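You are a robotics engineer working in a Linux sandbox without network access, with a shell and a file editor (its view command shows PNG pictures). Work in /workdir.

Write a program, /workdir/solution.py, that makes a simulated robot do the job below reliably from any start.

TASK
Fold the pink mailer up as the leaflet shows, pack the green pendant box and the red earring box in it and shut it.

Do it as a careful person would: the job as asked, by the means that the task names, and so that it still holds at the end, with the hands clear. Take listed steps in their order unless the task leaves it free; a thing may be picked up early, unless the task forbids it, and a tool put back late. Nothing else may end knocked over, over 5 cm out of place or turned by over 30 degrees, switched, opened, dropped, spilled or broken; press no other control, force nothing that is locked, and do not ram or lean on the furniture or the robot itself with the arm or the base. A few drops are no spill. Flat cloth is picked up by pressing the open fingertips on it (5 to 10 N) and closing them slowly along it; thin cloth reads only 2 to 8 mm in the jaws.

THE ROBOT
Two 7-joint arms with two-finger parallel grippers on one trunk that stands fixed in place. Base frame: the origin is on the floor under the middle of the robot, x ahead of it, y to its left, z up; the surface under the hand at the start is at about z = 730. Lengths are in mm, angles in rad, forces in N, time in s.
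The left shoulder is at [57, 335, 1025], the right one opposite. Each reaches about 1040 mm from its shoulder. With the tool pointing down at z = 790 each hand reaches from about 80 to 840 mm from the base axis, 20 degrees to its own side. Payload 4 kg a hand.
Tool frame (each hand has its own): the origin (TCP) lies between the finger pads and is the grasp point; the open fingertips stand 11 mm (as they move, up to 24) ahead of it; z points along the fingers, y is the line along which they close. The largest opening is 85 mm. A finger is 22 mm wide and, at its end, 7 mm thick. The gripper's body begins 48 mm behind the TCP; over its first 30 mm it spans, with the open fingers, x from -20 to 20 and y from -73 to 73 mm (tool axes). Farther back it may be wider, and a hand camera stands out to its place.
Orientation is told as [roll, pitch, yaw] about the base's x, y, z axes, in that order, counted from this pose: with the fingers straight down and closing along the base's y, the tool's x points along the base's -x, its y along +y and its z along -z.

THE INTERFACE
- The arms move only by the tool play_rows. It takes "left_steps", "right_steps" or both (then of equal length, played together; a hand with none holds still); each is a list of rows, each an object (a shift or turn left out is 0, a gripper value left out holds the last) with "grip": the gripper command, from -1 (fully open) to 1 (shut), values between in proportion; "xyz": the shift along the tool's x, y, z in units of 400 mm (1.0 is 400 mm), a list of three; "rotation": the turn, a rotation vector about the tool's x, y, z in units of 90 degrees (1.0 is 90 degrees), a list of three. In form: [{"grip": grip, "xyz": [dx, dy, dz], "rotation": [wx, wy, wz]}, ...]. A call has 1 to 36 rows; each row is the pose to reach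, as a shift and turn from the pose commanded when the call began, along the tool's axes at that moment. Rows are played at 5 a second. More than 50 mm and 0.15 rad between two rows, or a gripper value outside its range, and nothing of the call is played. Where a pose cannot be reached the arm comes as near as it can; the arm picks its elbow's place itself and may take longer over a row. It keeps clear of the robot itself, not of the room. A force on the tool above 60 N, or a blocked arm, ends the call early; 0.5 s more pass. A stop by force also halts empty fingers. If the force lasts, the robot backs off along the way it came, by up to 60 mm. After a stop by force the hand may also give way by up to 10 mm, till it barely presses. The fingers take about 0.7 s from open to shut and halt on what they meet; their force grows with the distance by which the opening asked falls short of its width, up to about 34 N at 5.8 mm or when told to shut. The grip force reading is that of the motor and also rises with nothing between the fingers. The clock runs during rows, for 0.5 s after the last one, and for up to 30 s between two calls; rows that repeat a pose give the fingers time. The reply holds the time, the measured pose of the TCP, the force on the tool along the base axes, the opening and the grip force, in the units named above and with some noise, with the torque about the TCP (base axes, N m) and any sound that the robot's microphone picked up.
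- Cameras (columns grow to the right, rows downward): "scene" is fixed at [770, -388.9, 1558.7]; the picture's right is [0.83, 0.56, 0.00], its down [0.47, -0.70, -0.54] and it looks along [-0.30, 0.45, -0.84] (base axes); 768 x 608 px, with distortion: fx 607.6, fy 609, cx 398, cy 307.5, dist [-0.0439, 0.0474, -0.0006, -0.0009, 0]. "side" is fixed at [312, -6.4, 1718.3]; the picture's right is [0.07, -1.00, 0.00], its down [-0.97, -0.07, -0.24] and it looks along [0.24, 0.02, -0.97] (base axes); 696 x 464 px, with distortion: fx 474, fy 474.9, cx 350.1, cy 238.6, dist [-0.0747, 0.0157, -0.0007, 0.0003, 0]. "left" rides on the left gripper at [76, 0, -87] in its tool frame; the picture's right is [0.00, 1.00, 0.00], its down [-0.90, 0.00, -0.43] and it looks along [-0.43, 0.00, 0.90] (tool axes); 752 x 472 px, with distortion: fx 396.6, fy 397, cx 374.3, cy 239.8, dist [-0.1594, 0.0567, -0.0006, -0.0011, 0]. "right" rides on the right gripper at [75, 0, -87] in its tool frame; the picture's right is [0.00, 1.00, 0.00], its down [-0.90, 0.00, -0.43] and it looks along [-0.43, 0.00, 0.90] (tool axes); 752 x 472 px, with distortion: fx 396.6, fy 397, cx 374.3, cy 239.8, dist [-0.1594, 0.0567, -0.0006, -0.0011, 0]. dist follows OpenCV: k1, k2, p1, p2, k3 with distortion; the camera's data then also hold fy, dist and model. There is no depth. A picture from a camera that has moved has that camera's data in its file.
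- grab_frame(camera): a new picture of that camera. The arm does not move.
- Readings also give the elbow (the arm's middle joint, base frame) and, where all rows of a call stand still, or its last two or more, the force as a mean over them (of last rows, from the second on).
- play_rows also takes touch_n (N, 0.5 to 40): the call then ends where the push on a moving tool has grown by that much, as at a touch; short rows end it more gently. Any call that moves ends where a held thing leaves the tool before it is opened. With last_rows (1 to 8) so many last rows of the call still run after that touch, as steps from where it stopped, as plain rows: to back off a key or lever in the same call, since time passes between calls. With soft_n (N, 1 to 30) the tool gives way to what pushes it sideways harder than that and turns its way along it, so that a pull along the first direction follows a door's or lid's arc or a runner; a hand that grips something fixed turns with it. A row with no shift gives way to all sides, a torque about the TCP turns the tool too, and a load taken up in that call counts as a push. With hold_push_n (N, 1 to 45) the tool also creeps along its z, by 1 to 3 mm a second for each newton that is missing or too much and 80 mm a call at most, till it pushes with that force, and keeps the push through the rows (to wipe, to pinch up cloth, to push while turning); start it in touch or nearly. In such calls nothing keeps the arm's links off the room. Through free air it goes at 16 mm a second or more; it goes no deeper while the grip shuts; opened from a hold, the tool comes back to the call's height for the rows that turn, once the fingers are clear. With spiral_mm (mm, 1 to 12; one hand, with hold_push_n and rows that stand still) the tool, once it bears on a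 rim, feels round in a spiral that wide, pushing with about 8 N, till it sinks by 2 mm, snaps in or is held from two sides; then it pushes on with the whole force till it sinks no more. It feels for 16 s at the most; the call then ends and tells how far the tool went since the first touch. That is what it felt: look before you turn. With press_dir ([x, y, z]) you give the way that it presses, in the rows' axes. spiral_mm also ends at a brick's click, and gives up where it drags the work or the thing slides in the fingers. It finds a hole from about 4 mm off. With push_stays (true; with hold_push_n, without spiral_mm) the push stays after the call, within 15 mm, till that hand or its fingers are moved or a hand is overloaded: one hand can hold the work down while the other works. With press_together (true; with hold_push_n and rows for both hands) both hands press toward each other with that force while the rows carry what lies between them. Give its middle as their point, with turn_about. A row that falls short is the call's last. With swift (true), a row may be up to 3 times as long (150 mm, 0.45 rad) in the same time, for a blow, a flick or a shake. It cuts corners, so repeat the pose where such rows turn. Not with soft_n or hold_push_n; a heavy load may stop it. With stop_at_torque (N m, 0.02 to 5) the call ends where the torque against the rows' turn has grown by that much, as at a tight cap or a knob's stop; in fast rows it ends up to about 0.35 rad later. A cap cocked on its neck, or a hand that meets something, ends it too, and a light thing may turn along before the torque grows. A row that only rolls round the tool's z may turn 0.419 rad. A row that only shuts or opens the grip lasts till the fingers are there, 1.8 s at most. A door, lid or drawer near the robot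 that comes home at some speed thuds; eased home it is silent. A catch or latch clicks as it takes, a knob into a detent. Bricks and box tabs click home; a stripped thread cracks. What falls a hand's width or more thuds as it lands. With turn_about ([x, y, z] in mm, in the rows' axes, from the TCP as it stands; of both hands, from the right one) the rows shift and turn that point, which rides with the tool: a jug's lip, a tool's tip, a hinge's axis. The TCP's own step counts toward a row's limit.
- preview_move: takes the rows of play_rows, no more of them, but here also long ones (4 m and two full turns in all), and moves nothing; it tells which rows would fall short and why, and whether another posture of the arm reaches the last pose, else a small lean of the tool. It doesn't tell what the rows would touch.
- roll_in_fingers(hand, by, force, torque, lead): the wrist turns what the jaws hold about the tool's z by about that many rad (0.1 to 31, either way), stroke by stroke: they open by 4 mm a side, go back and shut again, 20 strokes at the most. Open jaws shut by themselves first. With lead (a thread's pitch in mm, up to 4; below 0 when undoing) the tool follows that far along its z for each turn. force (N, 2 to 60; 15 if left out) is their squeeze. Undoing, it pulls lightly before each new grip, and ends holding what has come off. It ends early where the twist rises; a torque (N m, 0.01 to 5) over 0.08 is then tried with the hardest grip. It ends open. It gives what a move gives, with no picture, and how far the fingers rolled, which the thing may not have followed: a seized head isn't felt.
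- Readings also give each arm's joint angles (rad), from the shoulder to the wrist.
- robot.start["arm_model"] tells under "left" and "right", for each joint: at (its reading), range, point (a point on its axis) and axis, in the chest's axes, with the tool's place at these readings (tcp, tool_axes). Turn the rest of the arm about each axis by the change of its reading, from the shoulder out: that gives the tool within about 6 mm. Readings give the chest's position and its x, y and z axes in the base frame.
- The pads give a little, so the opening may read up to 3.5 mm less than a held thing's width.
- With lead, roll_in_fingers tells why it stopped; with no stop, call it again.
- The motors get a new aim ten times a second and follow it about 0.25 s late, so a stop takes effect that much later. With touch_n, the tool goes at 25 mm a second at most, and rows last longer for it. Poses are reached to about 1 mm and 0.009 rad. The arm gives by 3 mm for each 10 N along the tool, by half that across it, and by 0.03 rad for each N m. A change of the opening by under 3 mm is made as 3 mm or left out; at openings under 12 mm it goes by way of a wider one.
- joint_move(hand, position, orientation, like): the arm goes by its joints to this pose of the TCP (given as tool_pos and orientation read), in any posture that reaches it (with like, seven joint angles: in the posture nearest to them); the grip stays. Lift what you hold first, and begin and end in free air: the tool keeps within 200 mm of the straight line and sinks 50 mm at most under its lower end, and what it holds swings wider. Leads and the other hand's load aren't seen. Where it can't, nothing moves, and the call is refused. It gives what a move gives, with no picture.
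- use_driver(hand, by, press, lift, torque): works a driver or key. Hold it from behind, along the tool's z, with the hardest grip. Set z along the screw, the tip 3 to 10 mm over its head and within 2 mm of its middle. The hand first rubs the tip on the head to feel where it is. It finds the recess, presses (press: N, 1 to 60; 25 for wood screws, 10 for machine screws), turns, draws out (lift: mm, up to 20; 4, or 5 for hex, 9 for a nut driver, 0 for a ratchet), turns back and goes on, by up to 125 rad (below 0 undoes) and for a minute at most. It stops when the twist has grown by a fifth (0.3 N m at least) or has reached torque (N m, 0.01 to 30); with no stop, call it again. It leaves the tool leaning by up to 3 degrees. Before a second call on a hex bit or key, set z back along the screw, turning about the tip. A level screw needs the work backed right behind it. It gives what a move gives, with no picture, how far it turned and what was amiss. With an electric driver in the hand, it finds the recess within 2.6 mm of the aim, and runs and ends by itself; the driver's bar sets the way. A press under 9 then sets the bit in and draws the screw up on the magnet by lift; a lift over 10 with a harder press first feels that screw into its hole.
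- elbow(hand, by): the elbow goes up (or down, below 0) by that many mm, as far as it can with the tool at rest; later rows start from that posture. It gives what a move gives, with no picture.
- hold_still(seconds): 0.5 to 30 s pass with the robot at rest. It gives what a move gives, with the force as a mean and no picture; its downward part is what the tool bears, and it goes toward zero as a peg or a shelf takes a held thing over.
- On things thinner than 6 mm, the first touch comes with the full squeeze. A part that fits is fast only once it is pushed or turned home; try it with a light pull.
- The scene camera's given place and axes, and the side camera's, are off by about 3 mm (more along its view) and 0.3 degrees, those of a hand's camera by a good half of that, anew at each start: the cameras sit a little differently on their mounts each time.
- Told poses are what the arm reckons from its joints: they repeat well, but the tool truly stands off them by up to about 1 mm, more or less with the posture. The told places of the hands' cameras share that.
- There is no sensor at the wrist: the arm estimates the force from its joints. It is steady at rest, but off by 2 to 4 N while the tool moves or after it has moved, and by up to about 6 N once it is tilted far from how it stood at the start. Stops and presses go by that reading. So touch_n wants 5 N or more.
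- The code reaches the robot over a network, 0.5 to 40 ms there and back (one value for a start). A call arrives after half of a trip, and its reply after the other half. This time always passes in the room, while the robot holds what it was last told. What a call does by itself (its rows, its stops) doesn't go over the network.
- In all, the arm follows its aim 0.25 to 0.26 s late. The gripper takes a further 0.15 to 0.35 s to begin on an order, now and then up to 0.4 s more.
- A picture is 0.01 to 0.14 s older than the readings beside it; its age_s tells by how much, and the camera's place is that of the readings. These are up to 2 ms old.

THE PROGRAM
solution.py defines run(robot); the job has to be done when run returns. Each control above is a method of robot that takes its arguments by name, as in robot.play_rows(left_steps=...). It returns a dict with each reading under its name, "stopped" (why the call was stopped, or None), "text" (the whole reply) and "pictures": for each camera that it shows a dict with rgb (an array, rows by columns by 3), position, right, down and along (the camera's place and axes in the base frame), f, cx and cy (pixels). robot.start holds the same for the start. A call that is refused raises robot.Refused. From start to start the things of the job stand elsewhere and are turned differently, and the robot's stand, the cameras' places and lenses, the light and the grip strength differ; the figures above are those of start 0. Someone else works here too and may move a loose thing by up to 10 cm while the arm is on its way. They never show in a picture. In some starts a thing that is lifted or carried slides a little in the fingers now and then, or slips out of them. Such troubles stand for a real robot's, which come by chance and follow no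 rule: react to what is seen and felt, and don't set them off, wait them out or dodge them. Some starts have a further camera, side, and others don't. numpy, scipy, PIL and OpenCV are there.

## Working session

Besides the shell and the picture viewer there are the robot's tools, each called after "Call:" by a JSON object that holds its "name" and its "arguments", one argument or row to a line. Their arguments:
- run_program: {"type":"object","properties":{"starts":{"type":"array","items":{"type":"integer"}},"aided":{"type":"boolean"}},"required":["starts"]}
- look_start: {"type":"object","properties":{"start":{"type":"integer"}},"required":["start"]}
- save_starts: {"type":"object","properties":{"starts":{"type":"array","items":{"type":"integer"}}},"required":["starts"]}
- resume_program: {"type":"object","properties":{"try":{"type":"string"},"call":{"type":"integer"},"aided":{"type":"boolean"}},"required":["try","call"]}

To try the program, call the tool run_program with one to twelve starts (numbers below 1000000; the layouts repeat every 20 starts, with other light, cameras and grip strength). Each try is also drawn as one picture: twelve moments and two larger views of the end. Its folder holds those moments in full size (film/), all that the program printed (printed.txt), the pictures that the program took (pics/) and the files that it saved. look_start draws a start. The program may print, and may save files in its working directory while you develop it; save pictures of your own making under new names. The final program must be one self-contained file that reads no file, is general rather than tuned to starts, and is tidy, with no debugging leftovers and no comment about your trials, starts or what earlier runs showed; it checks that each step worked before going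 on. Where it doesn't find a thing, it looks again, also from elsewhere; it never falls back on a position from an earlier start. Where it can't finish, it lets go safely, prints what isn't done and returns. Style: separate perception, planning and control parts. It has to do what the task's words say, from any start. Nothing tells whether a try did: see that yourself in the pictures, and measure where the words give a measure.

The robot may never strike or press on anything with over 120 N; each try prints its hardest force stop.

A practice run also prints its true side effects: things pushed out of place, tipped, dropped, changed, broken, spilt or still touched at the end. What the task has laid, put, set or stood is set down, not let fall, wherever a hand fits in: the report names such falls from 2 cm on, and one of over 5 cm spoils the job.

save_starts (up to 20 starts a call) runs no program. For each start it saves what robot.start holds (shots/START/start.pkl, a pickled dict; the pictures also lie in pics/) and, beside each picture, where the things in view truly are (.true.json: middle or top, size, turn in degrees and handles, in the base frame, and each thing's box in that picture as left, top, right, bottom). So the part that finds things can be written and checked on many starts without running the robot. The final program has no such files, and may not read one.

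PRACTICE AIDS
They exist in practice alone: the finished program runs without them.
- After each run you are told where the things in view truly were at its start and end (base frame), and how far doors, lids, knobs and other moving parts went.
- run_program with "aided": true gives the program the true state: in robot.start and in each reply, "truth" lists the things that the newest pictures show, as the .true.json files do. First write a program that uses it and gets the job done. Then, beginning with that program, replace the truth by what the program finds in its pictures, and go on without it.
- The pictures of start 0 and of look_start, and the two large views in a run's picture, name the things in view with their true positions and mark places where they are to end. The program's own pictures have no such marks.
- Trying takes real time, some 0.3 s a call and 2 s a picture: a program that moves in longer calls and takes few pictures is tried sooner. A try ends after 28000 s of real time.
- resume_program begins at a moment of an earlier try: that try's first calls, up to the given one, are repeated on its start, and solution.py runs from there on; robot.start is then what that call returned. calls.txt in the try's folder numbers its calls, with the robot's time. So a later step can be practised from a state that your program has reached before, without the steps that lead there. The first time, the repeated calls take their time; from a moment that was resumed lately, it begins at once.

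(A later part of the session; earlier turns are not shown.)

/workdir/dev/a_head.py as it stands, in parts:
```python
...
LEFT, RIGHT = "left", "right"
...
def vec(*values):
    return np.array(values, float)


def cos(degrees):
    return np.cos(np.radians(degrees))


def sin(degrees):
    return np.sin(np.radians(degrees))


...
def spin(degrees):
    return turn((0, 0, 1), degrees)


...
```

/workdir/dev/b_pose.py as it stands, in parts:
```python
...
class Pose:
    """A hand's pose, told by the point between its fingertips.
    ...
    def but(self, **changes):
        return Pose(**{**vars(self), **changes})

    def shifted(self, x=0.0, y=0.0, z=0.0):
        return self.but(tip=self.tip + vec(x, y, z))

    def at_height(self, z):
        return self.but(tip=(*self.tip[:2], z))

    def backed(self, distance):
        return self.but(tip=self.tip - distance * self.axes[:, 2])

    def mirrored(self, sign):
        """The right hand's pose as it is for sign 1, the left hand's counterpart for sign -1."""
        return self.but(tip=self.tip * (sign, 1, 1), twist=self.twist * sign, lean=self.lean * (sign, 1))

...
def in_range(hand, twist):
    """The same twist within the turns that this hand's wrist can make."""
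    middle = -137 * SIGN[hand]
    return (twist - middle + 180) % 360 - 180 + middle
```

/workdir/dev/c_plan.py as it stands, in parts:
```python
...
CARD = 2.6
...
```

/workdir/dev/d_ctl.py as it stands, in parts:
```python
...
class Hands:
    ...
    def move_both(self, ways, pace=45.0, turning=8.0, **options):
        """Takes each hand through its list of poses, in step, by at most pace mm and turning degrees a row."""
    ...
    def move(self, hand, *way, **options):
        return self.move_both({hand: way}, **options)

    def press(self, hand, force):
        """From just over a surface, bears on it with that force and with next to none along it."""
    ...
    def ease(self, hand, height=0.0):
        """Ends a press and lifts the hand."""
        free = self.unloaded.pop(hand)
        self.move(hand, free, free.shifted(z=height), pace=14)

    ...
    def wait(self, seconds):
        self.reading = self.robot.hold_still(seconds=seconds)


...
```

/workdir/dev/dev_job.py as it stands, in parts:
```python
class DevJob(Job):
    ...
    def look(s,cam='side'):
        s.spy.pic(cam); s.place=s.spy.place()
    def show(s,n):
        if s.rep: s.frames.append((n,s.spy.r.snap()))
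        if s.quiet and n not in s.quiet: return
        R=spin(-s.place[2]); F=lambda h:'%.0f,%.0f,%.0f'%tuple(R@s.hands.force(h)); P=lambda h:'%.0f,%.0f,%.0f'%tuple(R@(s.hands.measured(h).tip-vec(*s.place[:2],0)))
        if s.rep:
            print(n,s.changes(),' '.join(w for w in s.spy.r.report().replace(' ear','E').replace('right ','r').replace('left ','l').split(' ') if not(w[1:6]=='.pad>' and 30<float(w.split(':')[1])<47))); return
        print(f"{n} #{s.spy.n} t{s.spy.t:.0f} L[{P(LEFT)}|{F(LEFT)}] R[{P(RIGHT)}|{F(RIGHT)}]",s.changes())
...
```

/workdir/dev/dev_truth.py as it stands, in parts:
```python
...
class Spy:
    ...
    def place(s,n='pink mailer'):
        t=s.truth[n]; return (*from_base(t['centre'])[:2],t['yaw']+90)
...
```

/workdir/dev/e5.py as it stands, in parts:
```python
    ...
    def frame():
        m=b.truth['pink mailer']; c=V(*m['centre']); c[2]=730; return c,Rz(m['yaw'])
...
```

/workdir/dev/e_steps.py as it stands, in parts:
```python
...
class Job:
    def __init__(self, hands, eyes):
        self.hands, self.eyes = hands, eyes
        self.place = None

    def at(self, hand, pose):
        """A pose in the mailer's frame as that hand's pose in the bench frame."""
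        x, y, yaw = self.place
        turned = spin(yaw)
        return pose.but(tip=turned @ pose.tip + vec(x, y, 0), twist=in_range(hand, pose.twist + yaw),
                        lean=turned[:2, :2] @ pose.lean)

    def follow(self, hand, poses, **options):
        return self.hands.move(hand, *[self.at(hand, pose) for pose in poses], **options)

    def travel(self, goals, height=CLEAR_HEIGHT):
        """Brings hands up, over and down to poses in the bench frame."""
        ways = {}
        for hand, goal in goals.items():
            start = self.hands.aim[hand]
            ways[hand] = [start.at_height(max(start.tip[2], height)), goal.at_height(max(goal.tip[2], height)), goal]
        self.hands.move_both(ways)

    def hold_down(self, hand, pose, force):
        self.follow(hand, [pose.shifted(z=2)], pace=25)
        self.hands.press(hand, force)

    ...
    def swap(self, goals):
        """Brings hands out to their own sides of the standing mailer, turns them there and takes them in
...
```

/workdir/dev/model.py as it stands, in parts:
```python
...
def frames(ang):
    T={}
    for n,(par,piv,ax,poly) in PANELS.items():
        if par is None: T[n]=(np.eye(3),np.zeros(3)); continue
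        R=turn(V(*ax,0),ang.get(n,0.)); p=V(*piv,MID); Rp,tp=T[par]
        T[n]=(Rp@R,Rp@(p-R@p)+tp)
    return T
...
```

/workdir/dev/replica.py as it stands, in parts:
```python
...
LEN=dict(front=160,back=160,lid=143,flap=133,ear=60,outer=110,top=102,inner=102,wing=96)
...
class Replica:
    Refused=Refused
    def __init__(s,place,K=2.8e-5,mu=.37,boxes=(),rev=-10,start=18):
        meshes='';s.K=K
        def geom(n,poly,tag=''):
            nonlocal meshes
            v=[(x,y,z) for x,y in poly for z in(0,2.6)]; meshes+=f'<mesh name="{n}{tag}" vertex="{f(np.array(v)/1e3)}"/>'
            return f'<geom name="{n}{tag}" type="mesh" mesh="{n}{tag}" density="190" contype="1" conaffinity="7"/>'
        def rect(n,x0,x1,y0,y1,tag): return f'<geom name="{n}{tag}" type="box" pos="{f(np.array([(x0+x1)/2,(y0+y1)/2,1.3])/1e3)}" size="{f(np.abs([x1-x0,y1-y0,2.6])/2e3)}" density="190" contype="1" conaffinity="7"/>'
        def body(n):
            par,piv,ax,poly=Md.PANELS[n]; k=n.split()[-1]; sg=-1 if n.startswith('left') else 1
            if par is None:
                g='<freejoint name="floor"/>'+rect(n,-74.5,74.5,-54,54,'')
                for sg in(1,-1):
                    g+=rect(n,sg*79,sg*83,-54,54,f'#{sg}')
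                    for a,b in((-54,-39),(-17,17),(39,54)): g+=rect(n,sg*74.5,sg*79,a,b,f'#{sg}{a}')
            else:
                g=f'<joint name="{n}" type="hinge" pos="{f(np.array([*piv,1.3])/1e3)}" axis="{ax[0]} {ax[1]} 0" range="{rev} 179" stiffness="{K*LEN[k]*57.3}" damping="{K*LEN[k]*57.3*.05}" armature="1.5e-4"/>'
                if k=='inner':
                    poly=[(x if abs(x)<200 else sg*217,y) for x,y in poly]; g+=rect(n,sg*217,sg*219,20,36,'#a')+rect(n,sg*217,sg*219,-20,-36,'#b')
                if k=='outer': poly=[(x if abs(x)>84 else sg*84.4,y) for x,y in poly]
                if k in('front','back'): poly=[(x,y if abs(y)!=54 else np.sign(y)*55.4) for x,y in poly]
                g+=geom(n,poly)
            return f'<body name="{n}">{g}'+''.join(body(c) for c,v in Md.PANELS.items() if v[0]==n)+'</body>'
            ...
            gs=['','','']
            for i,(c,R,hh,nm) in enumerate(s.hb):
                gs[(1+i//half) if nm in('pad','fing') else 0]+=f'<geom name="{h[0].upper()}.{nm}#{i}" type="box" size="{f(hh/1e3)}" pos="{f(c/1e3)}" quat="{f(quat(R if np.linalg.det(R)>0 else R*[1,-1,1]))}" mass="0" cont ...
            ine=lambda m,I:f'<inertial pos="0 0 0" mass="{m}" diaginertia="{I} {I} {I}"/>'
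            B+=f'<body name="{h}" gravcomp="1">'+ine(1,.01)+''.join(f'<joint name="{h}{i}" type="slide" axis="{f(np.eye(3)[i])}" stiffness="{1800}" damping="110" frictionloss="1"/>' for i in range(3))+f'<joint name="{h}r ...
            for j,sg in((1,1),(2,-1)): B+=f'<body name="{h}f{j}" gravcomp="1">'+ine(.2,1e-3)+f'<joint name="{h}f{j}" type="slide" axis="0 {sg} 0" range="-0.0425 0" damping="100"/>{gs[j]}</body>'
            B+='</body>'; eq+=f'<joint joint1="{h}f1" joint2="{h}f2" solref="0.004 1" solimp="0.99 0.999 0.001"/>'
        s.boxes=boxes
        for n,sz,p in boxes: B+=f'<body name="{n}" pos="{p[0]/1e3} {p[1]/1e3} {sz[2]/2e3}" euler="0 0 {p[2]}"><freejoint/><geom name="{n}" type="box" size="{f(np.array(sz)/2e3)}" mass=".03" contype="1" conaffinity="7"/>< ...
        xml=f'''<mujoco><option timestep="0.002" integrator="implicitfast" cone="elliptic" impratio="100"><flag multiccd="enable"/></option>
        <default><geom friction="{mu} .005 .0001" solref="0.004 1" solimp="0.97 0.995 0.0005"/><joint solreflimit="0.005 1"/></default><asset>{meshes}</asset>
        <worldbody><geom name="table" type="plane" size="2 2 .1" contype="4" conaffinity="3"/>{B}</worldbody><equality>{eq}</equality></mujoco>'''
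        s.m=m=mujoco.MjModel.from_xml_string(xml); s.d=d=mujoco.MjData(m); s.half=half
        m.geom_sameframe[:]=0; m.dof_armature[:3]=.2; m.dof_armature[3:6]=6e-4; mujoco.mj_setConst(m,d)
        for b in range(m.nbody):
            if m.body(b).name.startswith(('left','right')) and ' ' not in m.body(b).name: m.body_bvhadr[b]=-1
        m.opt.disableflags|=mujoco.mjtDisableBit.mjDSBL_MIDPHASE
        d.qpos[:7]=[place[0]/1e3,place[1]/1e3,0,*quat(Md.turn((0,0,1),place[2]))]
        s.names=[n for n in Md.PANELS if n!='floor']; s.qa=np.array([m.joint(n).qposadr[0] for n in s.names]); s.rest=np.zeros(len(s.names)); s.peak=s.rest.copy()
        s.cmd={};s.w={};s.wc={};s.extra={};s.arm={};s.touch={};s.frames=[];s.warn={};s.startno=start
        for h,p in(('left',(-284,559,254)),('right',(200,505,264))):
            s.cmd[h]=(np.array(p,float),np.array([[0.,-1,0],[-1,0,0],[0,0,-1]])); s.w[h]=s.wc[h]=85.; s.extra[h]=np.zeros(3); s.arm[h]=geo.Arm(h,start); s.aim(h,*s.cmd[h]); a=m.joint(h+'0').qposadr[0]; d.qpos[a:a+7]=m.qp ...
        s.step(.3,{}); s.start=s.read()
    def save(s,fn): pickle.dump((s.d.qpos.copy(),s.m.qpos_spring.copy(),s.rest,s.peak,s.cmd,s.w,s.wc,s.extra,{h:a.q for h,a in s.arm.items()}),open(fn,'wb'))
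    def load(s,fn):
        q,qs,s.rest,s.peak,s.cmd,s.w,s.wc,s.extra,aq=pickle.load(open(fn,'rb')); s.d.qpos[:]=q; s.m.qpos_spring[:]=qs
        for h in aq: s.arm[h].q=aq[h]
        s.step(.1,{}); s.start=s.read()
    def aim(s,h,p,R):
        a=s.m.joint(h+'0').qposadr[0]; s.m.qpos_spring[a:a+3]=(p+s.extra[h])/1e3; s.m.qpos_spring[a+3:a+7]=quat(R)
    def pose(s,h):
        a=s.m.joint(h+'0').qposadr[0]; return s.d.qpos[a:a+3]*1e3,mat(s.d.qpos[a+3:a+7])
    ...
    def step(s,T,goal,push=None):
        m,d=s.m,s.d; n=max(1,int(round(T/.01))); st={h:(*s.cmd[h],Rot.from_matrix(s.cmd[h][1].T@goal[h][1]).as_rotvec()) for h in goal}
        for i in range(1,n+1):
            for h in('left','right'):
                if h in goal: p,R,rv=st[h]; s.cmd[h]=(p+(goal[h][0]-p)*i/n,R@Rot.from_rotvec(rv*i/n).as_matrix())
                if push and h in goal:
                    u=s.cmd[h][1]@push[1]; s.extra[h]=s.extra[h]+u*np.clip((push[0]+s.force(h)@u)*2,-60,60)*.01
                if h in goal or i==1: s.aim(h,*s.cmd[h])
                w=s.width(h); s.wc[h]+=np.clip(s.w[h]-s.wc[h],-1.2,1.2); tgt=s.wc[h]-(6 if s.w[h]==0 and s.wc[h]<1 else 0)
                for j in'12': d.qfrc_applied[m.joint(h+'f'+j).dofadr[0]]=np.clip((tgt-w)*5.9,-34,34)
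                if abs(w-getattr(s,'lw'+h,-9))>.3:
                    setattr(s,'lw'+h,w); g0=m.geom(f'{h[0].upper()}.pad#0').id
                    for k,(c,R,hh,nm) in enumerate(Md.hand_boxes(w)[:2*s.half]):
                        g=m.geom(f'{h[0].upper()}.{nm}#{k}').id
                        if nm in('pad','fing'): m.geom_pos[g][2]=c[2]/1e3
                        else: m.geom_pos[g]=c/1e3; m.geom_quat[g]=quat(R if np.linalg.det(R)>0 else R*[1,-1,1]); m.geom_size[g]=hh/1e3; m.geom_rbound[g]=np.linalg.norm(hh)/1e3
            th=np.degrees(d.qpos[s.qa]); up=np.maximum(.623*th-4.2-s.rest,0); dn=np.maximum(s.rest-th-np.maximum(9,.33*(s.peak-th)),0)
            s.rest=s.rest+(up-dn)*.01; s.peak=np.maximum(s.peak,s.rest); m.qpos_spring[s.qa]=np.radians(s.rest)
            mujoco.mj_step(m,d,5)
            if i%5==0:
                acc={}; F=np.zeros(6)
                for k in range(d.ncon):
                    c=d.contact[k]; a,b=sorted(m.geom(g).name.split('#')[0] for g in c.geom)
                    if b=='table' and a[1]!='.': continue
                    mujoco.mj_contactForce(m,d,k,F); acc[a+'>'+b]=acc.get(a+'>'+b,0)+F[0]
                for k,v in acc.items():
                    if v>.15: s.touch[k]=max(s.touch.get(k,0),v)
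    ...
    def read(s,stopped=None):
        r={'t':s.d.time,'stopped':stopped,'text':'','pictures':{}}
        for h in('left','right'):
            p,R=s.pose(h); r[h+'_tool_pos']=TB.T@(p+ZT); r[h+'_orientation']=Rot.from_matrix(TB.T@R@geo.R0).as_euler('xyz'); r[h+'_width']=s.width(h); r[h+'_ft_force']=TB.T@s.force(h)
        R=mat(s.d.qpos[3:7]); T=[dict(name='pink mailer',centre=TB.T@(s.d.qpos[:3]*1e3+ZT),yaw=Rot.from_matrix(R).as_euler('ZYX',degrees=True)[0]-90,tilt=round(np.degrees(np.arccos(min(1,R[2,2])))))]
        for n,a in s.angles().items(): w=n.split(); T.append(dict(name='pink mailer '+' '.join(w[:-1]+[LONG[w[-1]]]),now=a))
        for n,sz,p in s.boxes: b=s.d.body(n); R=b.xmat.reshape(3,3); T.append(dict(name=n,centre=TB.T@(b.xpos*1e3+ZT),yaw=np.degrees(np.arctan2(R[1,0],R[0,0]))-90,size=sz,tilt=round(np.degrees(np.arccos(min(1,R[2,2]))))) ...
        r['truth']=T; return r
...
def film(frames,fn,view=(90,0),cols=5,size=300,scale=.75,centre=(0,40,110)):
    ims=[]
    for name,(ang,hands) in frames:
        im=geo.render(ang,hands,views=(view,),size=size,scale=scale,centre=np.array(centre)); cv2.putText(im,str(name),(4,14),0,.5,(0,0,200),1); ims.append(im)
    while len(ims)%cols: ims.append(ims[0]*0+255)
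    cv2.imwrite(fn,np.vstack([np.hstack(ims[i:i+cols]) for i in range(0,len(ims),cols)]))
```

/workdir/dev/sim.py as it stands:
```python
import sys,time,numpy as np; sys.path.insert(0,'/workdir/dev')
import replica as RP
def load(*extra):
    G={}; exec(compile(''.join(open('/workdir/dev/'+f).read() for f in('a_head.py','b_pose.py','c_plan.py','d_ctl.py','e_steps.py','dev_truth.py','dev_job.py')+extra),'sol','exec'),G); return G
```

View /workdir/view/z.png

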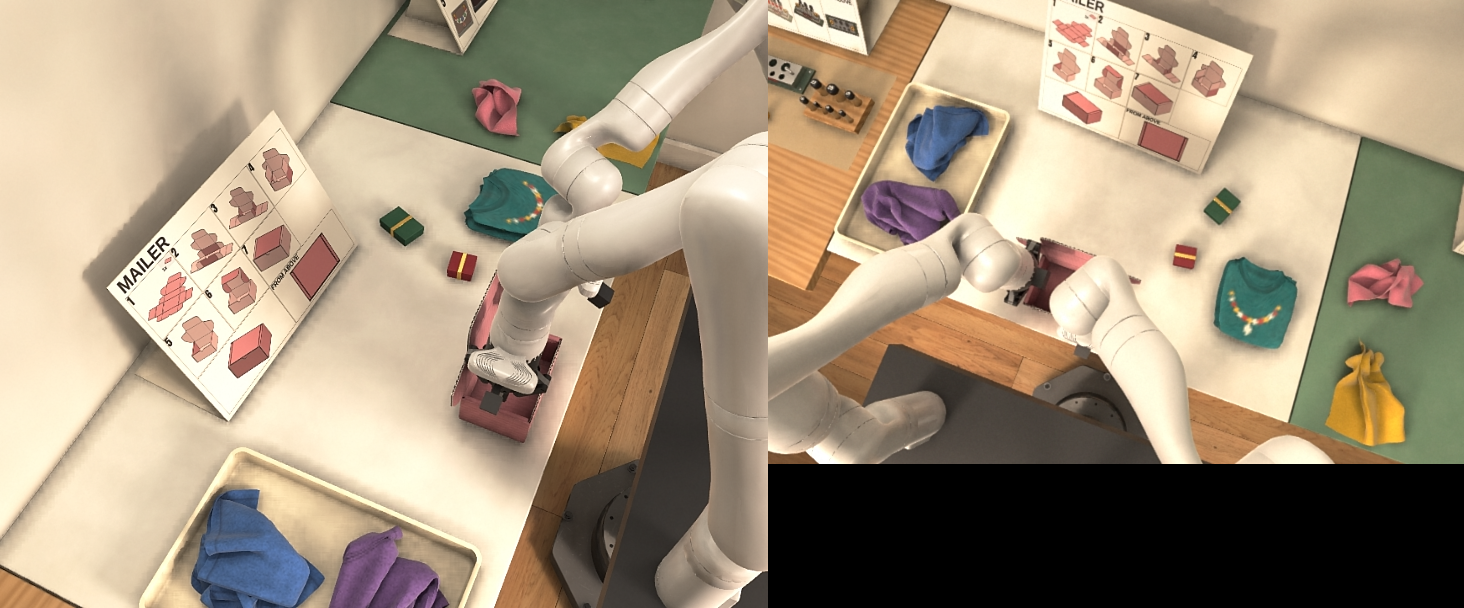

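```bash
cd /workdir/dev
python3 - <<'E'
s=open('replica.py').read()
s=s.replace("def __init__(s,place,K=2.8e-5,mu=.37,boxes=(),rev=-10,start=18):","def __init__(s,place,K=1.5e-3/12,mu=.37,boxes=(),rev=-10,start=18,locked={}):")
s=s.replace('''stiffness="{K*LEN[k]*57.3}" damping="{K*LEN[k]*57.3*.05}"''','''stiffness="{(30 if n in locked else K*LEN[k]*57.3)}" damping="{(.3 if n in locked else K*LEN[k]*57.3*.03)}"''')
s=s.replace("s.peak=s.rest.copy()","s.peak=s.rest.copy(); s.lock=np.array([n in locked for n in s.names]); s.lockv=np.array([locked.get(n,0) for n in s.names]); d.qpos[s.qa]=np.radians(s.lockv)")
s=s.replace("m.qpos_spring[s.qa]=np.radians(s.rest)","m.qpos_spring[s.qa]=np.radians(np.where(s.lock,s.lockv,th-np.clip(th-s.rest,-12,12)))")
s=s.replace('''pos="{p[0]/1e3} {p[1]/1e3} {sz[2]/2e3}"''','''pos="{p[0]/1e3} {p[1]/1e3} {(sz[2]/2+(p[3] if len(p)>3 else 0))/1e3}"''')
open('replica.py','w').write(s)
E
cat >> c_plan.py <<'E'


def box_grip(width, lean=5.0):
    """The hand round a box that is that wide, in the box's own frame."""
    return Pose((0, 0, 7), 0, (0, -lean), width, squeeze=True)


def box_berth(grip, side):
    """That grip with the box on the mailer's floor, on the left (side -1) or the right (1). The hand is
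    tilted toward the middle so that its links pass over the side wall."""
    tilt = 13
    return grip.but(tip=(33.5 * side, 3, CARD + grip.opening / 2 * sin(tilt) + grip.tip[2]),
                    lean=(-tilt * side, grip.lean[1]))


LID_HINGE, LID, WING_HINGE = vec(55.4, 66.3), 104.6, 71.5
UPRIGHT = 91.5


def along_lid(lid, distance, flap=None, beyond=0.0):
    """(y, z) on the outside of the lid, raised that far, or of the flap, folded that far."""
    point = LID_HINGE + distance * vec(-cos(lid), sin(lid))
    slope = lid if flap is None else lid - flap
    return point + beyond * vec(-cos(slope), sin(slope)) + CARD / 2 * vec(sin(slope), cos(slope))


def lid_clamp(opening=CARD):
    """The right hand on the upright lid, reaching in over the flat wing."""
    y, z = along_lid(UPRIGHT, 56) - vec(CARD / 2, 0)
    return Pose((46, y, z), -270, (45, 1), opening, squeeze=opening == CARD)


def flap_way():
    """The left hand's way over the top of the upright lid, folding the flap."""
    way = []
    for angle in (-14, 0, 18, 36, 54, 72, 90, 103, 116, 128):
        normal = vec(sin(UPRIGHT - angle), cos(UPRIGHT - angle))
        y, z = along_lid(UPRIGHT, LID, angle, 40) + 6.8 * abs(normal[0]) * normal
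        way.append(Pose((-15, y, z + 4), 90, (-20, 0)))
    return way


def wing_way(give):
    """The right hand's way round the wing's hinge. The lid gives way to the push by that much."""
    way = []
    for angle in (-22, 0, 20, 40, 60, 80, 100, 120, 140, 160):
        normal = vec(-sin(angle), -cos(angle))
        x, y = vec(WING_HINGE, 56.8) + 38 * vec(cos(angle), -sin(angle)) - (2 + np.hypot(5 * sin(angle), 7 * cos(angle))) * normal
        y += give * np.interp(angle, (0, 40, 80, 140), (0, -0.7, 0, 1))
        way.append(Pose((x, y, 114), -90, (62, np.interp(angle, (40, 160), (0, -22)))))
    return way


def rim_hold():
    """The left hand's shut fingers on the front end of the left side's top."""
    return Pose((-74.8, -36, 72), 180, (-38, 0))


def backstop():
    """The left hand's shut fingers against the back wall."""
    return Pose((0, 66, 36), 180, (-35, 28))


def lid_straddle(lid, flap, slack=0.0):
    """The right hand with one pad's end on the flap and the other on the lid, or slack mm off it."""
    front = along_lid(lid, LID, flap, 36)
    back = along_lid(lid, LID - 42) + slack * vec(sin(lid), cos(lid))
    across, (y, z) = back - front, (back + front) / 2
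    return Pose((8, y, z), -270, (0, -np.degrees(np.arctan2(across[1], across[0]))), np.linalg.norm(across))


def lid_press(lid, lean, opening):
    """The right hand with its back finger's end on the lid and the other finger clear of the flap."""
    y, z = along_lid(lid, LID - 42) - opening / 2 * vec(cos(lean), sin(lean))
    return Pose((8, y, z), -270, (0, -lean), opening)
E
cat >> e_steps.py <<'E'

    def pack(self, spot, width, side):
        grip = box_grip(width)
        held = placed(RIGHT, grip, spot)
        wide = held.but(opening=width + 26, squeeze=False)
        self.travel({RIGHT: wide.backed(60)}, height=110)
        self.hands.move(RIGHT, wide, held, held, pace=20); self.show('gripped')
        berth = box_berth(grip, side)
        over = berth.backed(75)
        self.hands.move(RIGHT, held.at_height(100), pace=25, carrying=True)
        self.follow(RIGHT, [grip.but(tip=(225, -12, 100)), over.shifted(y=-10, z=12), over], pace=30, carrying=True); self.show('over')
        self.follow(RIGHT, [berth.backed(14)], pace=15, carrying=True)
        self.follow(RIGHT, [berth.backed(-3)], touch_n=5, carrying=True); self.show('down')
        down = self.hands.aim[RIGHT].but(opening=width + 5, squeeze=False)
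        self.hands.move(RIGHT, down, down, down.backed(30), down.backed(85), pace=15); self.show('out')
        self.follow(RIGHT, [Pose((225, -12, 110), 0, (0, -5), width + 5)])

    def push_round(self, hand, way, seconds=5):
        """Takes a panel along to the end of the way, lets its crease set and eases it back."""
        self.follow(hand, way[1:], pace=10)
        self.hands.wait(seconds); self.show('over')
        self.follow(hand, way[-2:-7:-1], pace=14); self.show('eased')

    def fold_lid_panels(self):
        flap, wing = flap_way(), [pose.mirrored(-1) for pose in wing_way(3)]
        ready = lid_clamp(50).backed(100)
        self.swap({RIGHT: ready.shifted(x=80), LEFT: Pose((-200, 0, 250), 90, (-20, 0))})
        self.follow(RIGHT, [ready, lid_clamp(50), lid_clamp(20), lid_clamp(), lid_clamp()], pace=20); self.show('clamped')
        self.follow(LEFT, [flap[0].shifted(x=-90, z=45), flap[0].shifted(z=45), flap[0]], pace=30)
        self.push_round(LEFT, flap)
        self.follow(LEFT, [flap[4].shifted(z=25), flap[4].shifted(x=-150, z=25), wing[0].shifted(x=-50, z=40), wing[0]], pace=30); self.show('at wing')
        self.push_round(LEFT, wing)
        self.follow(LEFT, [wing[4].shifted(x=-40)], pace=20)
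        self.follow(RIGHT, [lid_clamp(30), lid_clamp(50).backed(20), ready], pace=20); self.show('unclamped')
        wing = wing_way(9)
        self.hands.move_both({LEFT: [self.at(LEFT, pose) for pose in (rim_hold().shifted(x=-70, z=60), rim_hold().shifted(z=20))],
                              RIGHT: [self.at(RIGHT, pose) for pose in (wing[0].shifted(x=90, z=60).but(lean=(30, 0)), wing[0].shifted(x=50, z=20))]})
        self.hold_down(LEFT, rim_hold(), 40); self.show('held')
        self.follow(RIGHT, wing[:1], pace=25)
        self.push_round(RIGHT, wing)
        self.follow(RIGHT, [wing[4].shifted(x=40)], pace=20); self.show('wings')

    def shut_lid(self):
        top = lid_straddle(UPRIGHT, 75, 8)
        self.follow(RIGHT, [Pose((190, 20, 215), -90, (20, 0)), top.shifted(x=150, z=65).but(lean=(10, 0)), top.shifted(z=65), top.shifted(z=8)]); self.show('top')
        self.follow(RIGHT, [lid_straddle(lid, 78, 1) for lid in (90, 80, 70, 62)], pace=8); self.show(62)
        self.hands.ease(LEFT, 15)
        stop = backstop()
        self.follow(LEFT, [rim_hold().shifted(x=-50, z=30), stop.shifted(x=-150, y=25, z=50), stop.shifted(y=25, z=10), stop], pace=25); self.show('backstop')
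        for lid, flap in ((52, 86), (45, 100), (40, 112), (34, 116), (27, 116), (21, 114)):
            self.follow(RIGHT, [lid_straddle(lid, flap)], pace=5); self.show((lid, flap))
        for step in ((19, 22, 58), (12, 12, 66), (5, 4, 66), (-3, 0, 66)):
            self.follow(RIGHT, [lid_press(*step)], pace=6); self.show(step)
        self.hands.wait(5)
        self.follow(RIGHT, [lid_press(-3, 0, 66).shifted(z=60)], pace=12)
        self.follow(LEFT, [stop.shifted(y=25, z=10), stop.shifted(x=-100, y=25, z=100)], pace=25); self.show('shut')
E
python3 - <<'E'
s=open('/workdir/dev/e_steps.py').read()
s=s.replace('''        x, y, yaw = self.place
        turned = spin(yaw)
        return pose.but(tip=turned @ pose.tip + vec(x, y, 0), twist=in_range(hand, pose.twist + yaw),
                        lean=turned[:2, :2] @ pose.lean)
''','''        return placed(hand, pose, self.place)
''')
open('/workdir/dev/e_steps.py','w').write(s)
open('/workdir/dev/b_pose.py','a').write('''

def placed(hand, pose, place):
    """A pose in the frame of a thing at the place (x, y, yaw) as that hand's pose in the bench frame."""
    x, y, yaw = place
    turned = spin(yaw)
    return pose.but(tip=turned @ pose.tip + vec(x, y, 0), twist=in_range(hand, pose.twist + yaw),
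                    lean=turned[:2, :2] @ pose.lean)
''')
E
cat > s3.py <<'E'
from sim import *
G=load(); P=G['Pose']
LK={'front':88.5,'back':88.8}
for s in('left','right'): LK.update({s+' front ear':89.5,s+' back ear':89.5,s+' outer':89.7,s+' top':90,s+' inner':89.5})
mode=sys.argv[1]
bx=[('green',(50,72,20),(121,702,-23)),('red',(46,46,22),(76,562,8))] if mode=='pack' else [('green',(50,72,20),(-160,402,0,2.7)),('red',(46,46,22),(-89,402,0,2.7))]
r=RP.Replica((-125,399,0),boxes=bx,locked=LK); j=G['DevJob'](r); j.look()
j.follow('left',[P((-250,-20,200),0)]); j.follow('right',[P((250,-20,200),0)]); j.show('start')
if mode=='pack':
    for n,w,s in(('green',50,-1),('red',46,1)):
        j.pack(j.spy.place(n),w,s); print(np.round(j.spy.place(n),1),j.spy.truth[n]['tilt'])
else:
    j.fold_lid_panels(); j.look(); r.save('/tmp/b1.pkl'); j.shut_lid()
RP.film(j.frames[1:],'/workdir/view/z.png',view=(0,0) if mode=='pack' else (60,15),cols=6,size=250,scale=.6)
E
time python3 s3.py pack; time python3 s3.py lid
```

```text
start back=89 front=89 LBE=89 LFE=89 LI=90 LO=90 LT=90 RBE=89 RFE=89 RI=90 RO=90 RT=90 |-125 399 0 w0,0 floor>rinner:7.1 floor>linner:7.1
gripped  |-125 399 0 w0,50 floor>rinner:7.0 floor>linner:7.0 R.pad>green:68.0
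over  |-125 399 0 w0,50 floor>rinner:6.9 floor>linner:6.9 R.pad>green:68.0
down  |-125 399 0 w0,50 floor>rinner:6.8 floor>linner:6.8 R.pad>green:68.0 floor>green:2.8
out  |-125 399 0 w0,55 floor>rinner:6.8 floor>linner:6.8 floor>green:4.3 R.pad>green:68.0
[-159.   402.2    0.7] 0
gripped  |-125 399 0 w0,46 floor>rinner:6.7 floor>linner:6.7 floor>green:0.3 R.pad>red:68.0
over  |-125 399 0 w0,46 floor>rinner:6.7 floor>linner:6.7 floor>green:0.3 R.pad>red:68.0
down  |-125 399 0 w0,46 floor>rinner:6.6 floor>linner:6.6 floor>green:0.3 R.pad>red:68.0 floor>red:3.2
out  |-125 399 0 w0,51 floor>rinner:6.5 floor>linner:6.5 floor>green:0.3 floor>red:3.8 R.pad>red:68.0
[-91.  402.1  -0.5] 0
start back=89 front=89 LBE=89 LFE=89 LI=90 LO=90 LT=90 RBE=89 RFE=89 RI=90 RO=90 RT=90 |-125 399 0 w0,0 floor>rinner:7.1 floor>linner:7.1 floor>green:0.3 floor>red:0.3
clamped  |-124 400 0 w0,2 floor>rinner:7.0 floor>linner:7.0 floor>green:0.4 floor>red:0.6 R.pad>lid:54.7
over flap=109 lid=4 |-124 396 0 tilt3 w0,2 floor>rinner:6.8 floor>linner:6.9 floor>green:0.7 floor>red:0.7 R.pad>lid:59.8 R.knuck>lid:38.5 R.knuck>rwing:30.6 L.fing>flap:5.0 L.pad>flap:27.1 R.knuck>flap:37.6
eased flap=64 lid=0 |-123 399 0 tilt1 w0,3 floor>rinner:6.6 floor>linner:6.7 floor>red:0.4 R.knuck>lid:7.6 R.pad>lid:52.8 L.pad>flap:15.2 R.knuck>flap:25.9 R.knuck>rwing:8.7 floor>green:0.7
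at wing  |-124 400 0 tilt1 w0,3 floor>rinner:6.6 floor>linner:6.6 floor>green:0.6 floor>red:0.3 R.knuck>lid:7.4 R.pad>lid:57.2 R.knuck>rwing:8.7 R.pad>rwing:22.8
over LW=153 |-122 402 -0 tilt1 w0,2 floor>rinner:6.7 floor>linner:6.6 floor>green:0.6 floor>red:0.5 R.knuck>lid:7.6 R.pad>lid:59.0 R.knuck>rwing:9.4 L.fing>lwing:5.2 L.pad>lwing:6.1
eased LW=91 |-123 400 0 tilt1 w0,3 floor>rinner:6.4 floor>linner:6.4 floor>green:0.4 floor>red:0.4 R.knuck>lid:7.7 R.pad>lid:52.9 R.knuck>rwing:8.7 L.fing>lwing:4.2 L.pad>lwing:4.5
unclamped  |-123 399 0 w0,50 floor>rinner:6.4 floor>linner:6.4 floor>green:0.5 floor>red:0.3 R.knuck>lid:7.4 R.pad>lid:52.9 R.knuck>rwing:9.2
held  |-124 400 1 w0,0 floor>rinner:6.4 floor>linner:7.1 floor>green:0.3 floor>red:0.3
over RW=1 |-107 341 -35 tilt4 w0,0 floor>rinner:6.4 floor>linner:24.3 floor>green:0.6 floor>red:0.6 L.pad>ltop:49.9 R.fing>rwing:16.8 R.foll>rwing:1.9 R.coup>rwing:11.3
eased  |-107 341 -35 tilt4 w0,0 floor>rinner:6.2 floor>linner:4.0 floor>green:0.3 floor>red:0.3
wings  |-107 341 -35 tilt4 w0,0 floor>rinner:6.2 floor>linner:4.0 floor>green:0.3 floor>red:0.3
top lid=3 |-107 341 -35 tilt4 w0,68 floor>rinner:6.2 floor>linner:4.0 floor>green:0.3 floor>red:0.3 R.pad>flap:1.8
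62 flap=67 lid=36 |-107 341 -35 tilt2 w0,63 floor>rinner:6.1 floor>green:0.3 floor>red:0.3 R.pad>flap:3.8 floor>linner:0.3
backstop lid=33 |-107 341 -35 w0,63 floor>rinner:6.1 floor>green:0.3 floor>red:0.3 R.pad>flap:3.3 floor>linner:7.2 L.pad>back:0.7  !!{'hands': 29.32}
(52, 86) flap=73 lid=43 |-107 341 -35 w0,59 floor>rinner:6.0 floor>linner:7.0 floor>green:0.3 floor>red:0.3 L.pad>back:1.5 R.pad>flap:5.8  !!{'hands': 33.68}
(45, 100) flap=89 lid=50 |-106 342 -35 w0,53 floor>rinner:6.1 floor>linner:7.0 floor>green:0.6 L.pad>back:3.7 R.pad>flap:7.8 floor>red:0.7
(40, 112) flap=103 lid=54 |-106 342 -35 w0,46 floor>rinner:6.0 floor>linner:7.0 floor>green:0.3 floor>red:0.3 L.pad>back:5.5 R.pad>flap:7.6 rtop>rwing:0.4
(34, 116) flap=108 lid=57 RW=-0 |-106 342 -35 w0,44 floor>rinner:6.8 floor>linner:7.0 floor>green:0.3 floor>red:0.3 L.pad>back:4.1 R.pad>flap:6.7 rtop>rwing:4.1 R.pad>lid:1.0
(27, 116) lid=63 RW=-4 |-106 342 -35 w0,44 floor>rinner:7.2 floor>linner:6.9 floor>green:0.3 floor>red:0.3 L.pad>back:3.8 R.pad>flap:5.9 rtop>rwing:12.4 R.pad>lid:3.9
(21, 114) lid=68 RW=-8 |-106 342 -35 w0,46 floor>rinner:7.8 floor>linner:6.9 floor>green:0.3 floor>red:0.3 L.pad>back:3.9 R.pad>lid:6.5 R.pad>flap:5.6 rtop>rwing:21.0
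(19, 22, 58) flap=100 |-107 341 -35 w0,58 floor>rinner:7.6 floor>linner:6.9 floor>green:0.6 floor>red:0.5 L.pad>back:5.1 R.pad>lid:7.2 R.pad>flap:4.7 rtop>rwing:20.2 flap>front:4.9
(12, 12, 66) flap=99 lid=74 RW=-10 |-107 340 -35 w0,66 floor>rinner:19.4 floor>linner:6.9 floor>green:0.4 floor>red:0.9 flap>front:5.0 R.pad>lid:10.6 rtop>rwing:74.6 L.pad>back:1.1
(5, 4, 66) flap=97 lid=77 |-107 340 -35 w0,66 floor>rinner:41.8 floor>linner:6.9 floor>green:0.3 floor>red:0.3 R.pad>lid:17.8 rtop>rwing:164.8 flap>front:5.0 L.pad>back:0.4
(-3, 0, 66) flap=95 lid=81 |-107 340 -35 w0,66 floor>rinner:59.4 floor>linner:6.9 floor>green:0.3 floor>red:0.3 flap>front:5.0 L.pad>back:0.6 R.pad>lid:23.5 rtop>rwing:233.9
shut flap=64 lid=48 RW=-2 |-111 335 -36 w0,66 floor>rinner:56.5 floor>linner:6.8 floor>green:0.5 floor>red:0.7 flap>front:4.7 L.pad>back:0.9 R.pad>lid:23.5 rtop>rwing:233.2 rfrontE>rinner:1.9 rbackE>rinner:2.5 R.pad>flap:1.0
real	0m4.228s
user	0m4.095s
sys	0m0.158s

real	0m31.290s
user	0m31.304s
sys	0m0.067s
```

```bash
cd /workdir/dev; ls -la; wc -l a_head.py b_pose.py c_plan.py d_ctl.py e_steps.py dev_truth.py dev_job.py; cat a_head.py b_pose.py
```

```text
total 192
drwxr-xr-x 2 agent agent  4096 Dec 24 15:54 .
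drwxr-xr-x 9 agent agent  4096 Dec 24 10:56 ..
-rw-r--r-- 1 agent agent  1400 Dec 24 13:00 a_head.py
-rw-r--r-- 1 agent agent  3039 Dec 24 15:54 b_pose.py
-rw-r--r-- 1 agent agent  8368 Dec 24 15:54 c_plan.py
-rw-r--r-- 1 agent agent  1476 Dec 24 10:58 cam.py
-rw-r--r-- 1 agent agent  5616 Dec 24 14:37 d_ctl.py
-rw-r--r-- 1 agent agent  1267 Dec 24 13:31 dev_job.py
-rw-r--r-- 1 agent agent  2156 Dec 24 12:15 dev_truth.py
-rw-r--r-- 1 agent agent   971 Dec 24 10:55 e1.py
-rw-r--r-- 1 agent agent  1385 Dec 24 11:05 e2.py
-rw-r--r-- 1 agent agent  2298 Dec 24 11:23 e3.py
-rw-r--r-- 1 agent agent   997 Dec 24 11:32 e4.py
-rw-r--r-- 1 agent agent  1984 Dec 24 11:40 e5.py
-rw-r--r-- 1 agent agent   688 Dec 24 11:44 e6.py
-rw-r--r-- 1 agent agent 13961 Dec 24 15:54 e_steps.py
-rw-r--r-- 1 agent agent   974 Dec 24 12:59 fitc.py
-rw-r--r-- 1 agent agent  5132 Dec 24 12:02 geo.py
-rw-r--r-- 1 agent agent  4243 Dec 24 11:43 lib0.py
-rwxr-xr-x 1 agent agent   104 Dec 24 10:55 mk.sh
-rwxr-xr-x 1 agent agent   116 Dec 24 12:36 mkd.sh
-rw-r--r-- 1 agent agent  3046 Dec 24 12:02 model.py
-rw-r--r-- 1 agent agent 12995 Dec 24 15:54 replica.py
-rw-r--r-- 1 agent agent   214 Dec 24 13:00 s1.py
-rw-r--r-- 1 agent agent   196 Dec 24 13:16 s2.py
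-rw-r--r-- 1 agent agent   889 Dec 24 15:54 s3.py
-rw-r--r-- 1 agent agent   296 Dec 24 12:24 sim.py
-rw-r--r-- 1 agent agent   933 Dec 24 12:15 t1.py
-rw-r--r-- 1 agent agent   218 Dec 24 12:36 t2.py
-rw-r--r-- 1 agent agent   836 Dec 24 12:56 t3.py
-rw-r--r-- 1 agent agent   373 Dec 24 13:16 t4.py
-rw-r--r-- 1 agent agent   983 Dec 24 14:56 t5.py
-rw-r--r-- 1 agent agent   923 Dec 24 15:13 t6.py
-rw-r--r-- 1 agent agent   535 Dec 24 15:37 t7.py
-rw-r--r-- 1 agent agent   113 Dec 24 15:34 t8.py
   51 a_head.py
   81 b_pose.py
  187 c_plan.py
  113 d_ctl.py
  235 e_steps.py
   38 dev_truth.py
   17 dev_job.py
  722 total
"""Folds a card mailer, packs two small boxes into it and shuts it.

Lengths are in mm, angles in degrees, forces in N. All work is done in the bench frame: x to the robot's
right, y away from it, z up from the table. The mailer's own frame has the same axes when it lies square
with its lid away from the robot, and its origin under the middle of its floor.
"""
import re

import cv2
import numpy as np
from scipy import ndimage, optimize
from scipy.spatial.transform import Rotation

TABLE_HEIGHT = 730.0
TO_BENCH = np.array([[0.0, -1.0, 0.0], [1.0, 0.0, 0.0], [0.0, 0.0, 1.0]])
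LEFT, RIGHT = "left", "right"
OTHER = {LEFT: RIGHT, RIGHT: LEFT}
SIGN = {LEFT: -1, RIGHT: 1}
SHOULDER = {LEFT: np.array([-335.0, 57.0]), RIGHT: np.array([335.0, 57.0])}


class Trouble(Exception):
    """A step that could not be done."""


def vec(*values):
    return np.array(values, float)


def cos(degrees):
    return np.cos(np.radians(degrees))


def sin(degrees):
    return np.sin(np.radians(degrees))


def turn(axis, degrees):
    """The rotation by so many degrees about a unit axis."""
    x, y, z = axis
    cross = np.array([[0.0, -z, y], [z, 0.0, -x], [-y, x, 0.0]])
    return np.eye(3) + sin(degrees) * cross + (1 - cos(degrees)) * cross @ cross


def spin(degrees):
    return turn((0, 0, 1), degrees)


def from_base(point):
    return TO_BENCH @ np.asarray(point, float) - vec(0, 0, TABLE_HEIGHT)


# ---------------------------------------------------------------- hand poses

DOWN = np.array([[0.0, -1.0, 0.0], [-1.0, 0.0, 0.0], [0.0, 0.0, -1.0]])
FULL_OPENING = 85.0


def tip_reach(opening):
    """How far the fingertips stand ahead of the TCP."""
    return np.sqrt(57.15 ** 2 - (opening / 2 - 5.7) ** 2) - 32.9


def leaning(lean):
    size = np.hypot(*lean)
    return turn((-lean[1] / size, lean[0] / size, 0), size) if size > 1e-6 else np.eye(3)


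class Pose:
    """A hand's pose, told by the point between its fingertips.

    twist: the turn about the fingers; at 0 they close along x and the camera is on the robot's side.
    lean: the way (x, y) in which the hand's body leans from upright, as long as the angle.
    opening: the gap between the fingers; with squeeze they are told to shut on a thing that wide.
    """

    def __init__(self, tip, twist, lean=(0, 0), opening=0.0, squeeze=False):
        self.tip, self.twist, self.lean = vec(*tip), float(twist), vec(*lean)
        self.opening, self.squeeze = float(opening), squeeze

    @classmethod
    def of_tool(cls, hand, tcp, axes, opening):
        body = -axes[:, 2]
        sideways = np.hypot(*body[:2])
        lean = body[:2] / max(sideways, 1e-9) * np.degrees(np.arctan2(sideways, body[2]))
        upright = leaning(lean).T @ axes @ DOWN.T
        twist = np.degrees(np.arctan2(upright[1, 0], upright[0, 0]))
        return cls(tcp + axes[:, 2] * tip_reach(opening), in_range(hand, twist), lean, opening)

    @property
    def axes(self):
        return leaning(self.lean) @ spin(self.twist) @ DOWN

    @property
    def tcp(self):
        return self.tip - self.axes[:, 2] * tip_reach(self.opening)

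    def but(self, **changes):
        return Pose(**{**vars(self), **changes})

    def shifted(self, x=0.0, y=0.0, z=0.0):
        return self.but(tip=self.tip + vec(x, y, z))

    def at_height(self, z):
        return self.but(tip=(*self.tip[:2], z))

    def backed(self, distance):
        return self.but(tip=self.tip - distance * self.axes[:, 2])

    def mirrored(self, sign):
        """The right hand's pose as it is for sign 1, the left hand's counterpart for sign -1."""
        return self.but(tip=self.tip * (sign, 1, 1), twist=self.twist * sign, lean=self.lean * (sign, 1))

    def toward(self, other, share):
        def mix(name):
            return getattr(self, name) * (1 - share) + getattr(other, name) * share
        return Pose(mix("tip"), mix("twist"), mix("lean"), mix("opening"), other.squeeze)


def in_range(hand, twist):
    """The same twist within the turns that this hand's wrist can make."""
    middle = -137 * SIGN[hand]
    return (twist - middle + 180) % 360 - 180 + middle



def placed(hand, pose, place):
    """A pose in the frame of a thing at the place (x, y, yaw) as that hand's pose in the bench frame."""
    x, y, yaw = place
    turned = spin(yaw)
    return pose.but(tip=turned @ pose.tip + vec(x, y, 0), twist=in_range(hand, pose.twist + yaw),
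                    lean=turned[:2, :2] @ pose.lean)
```

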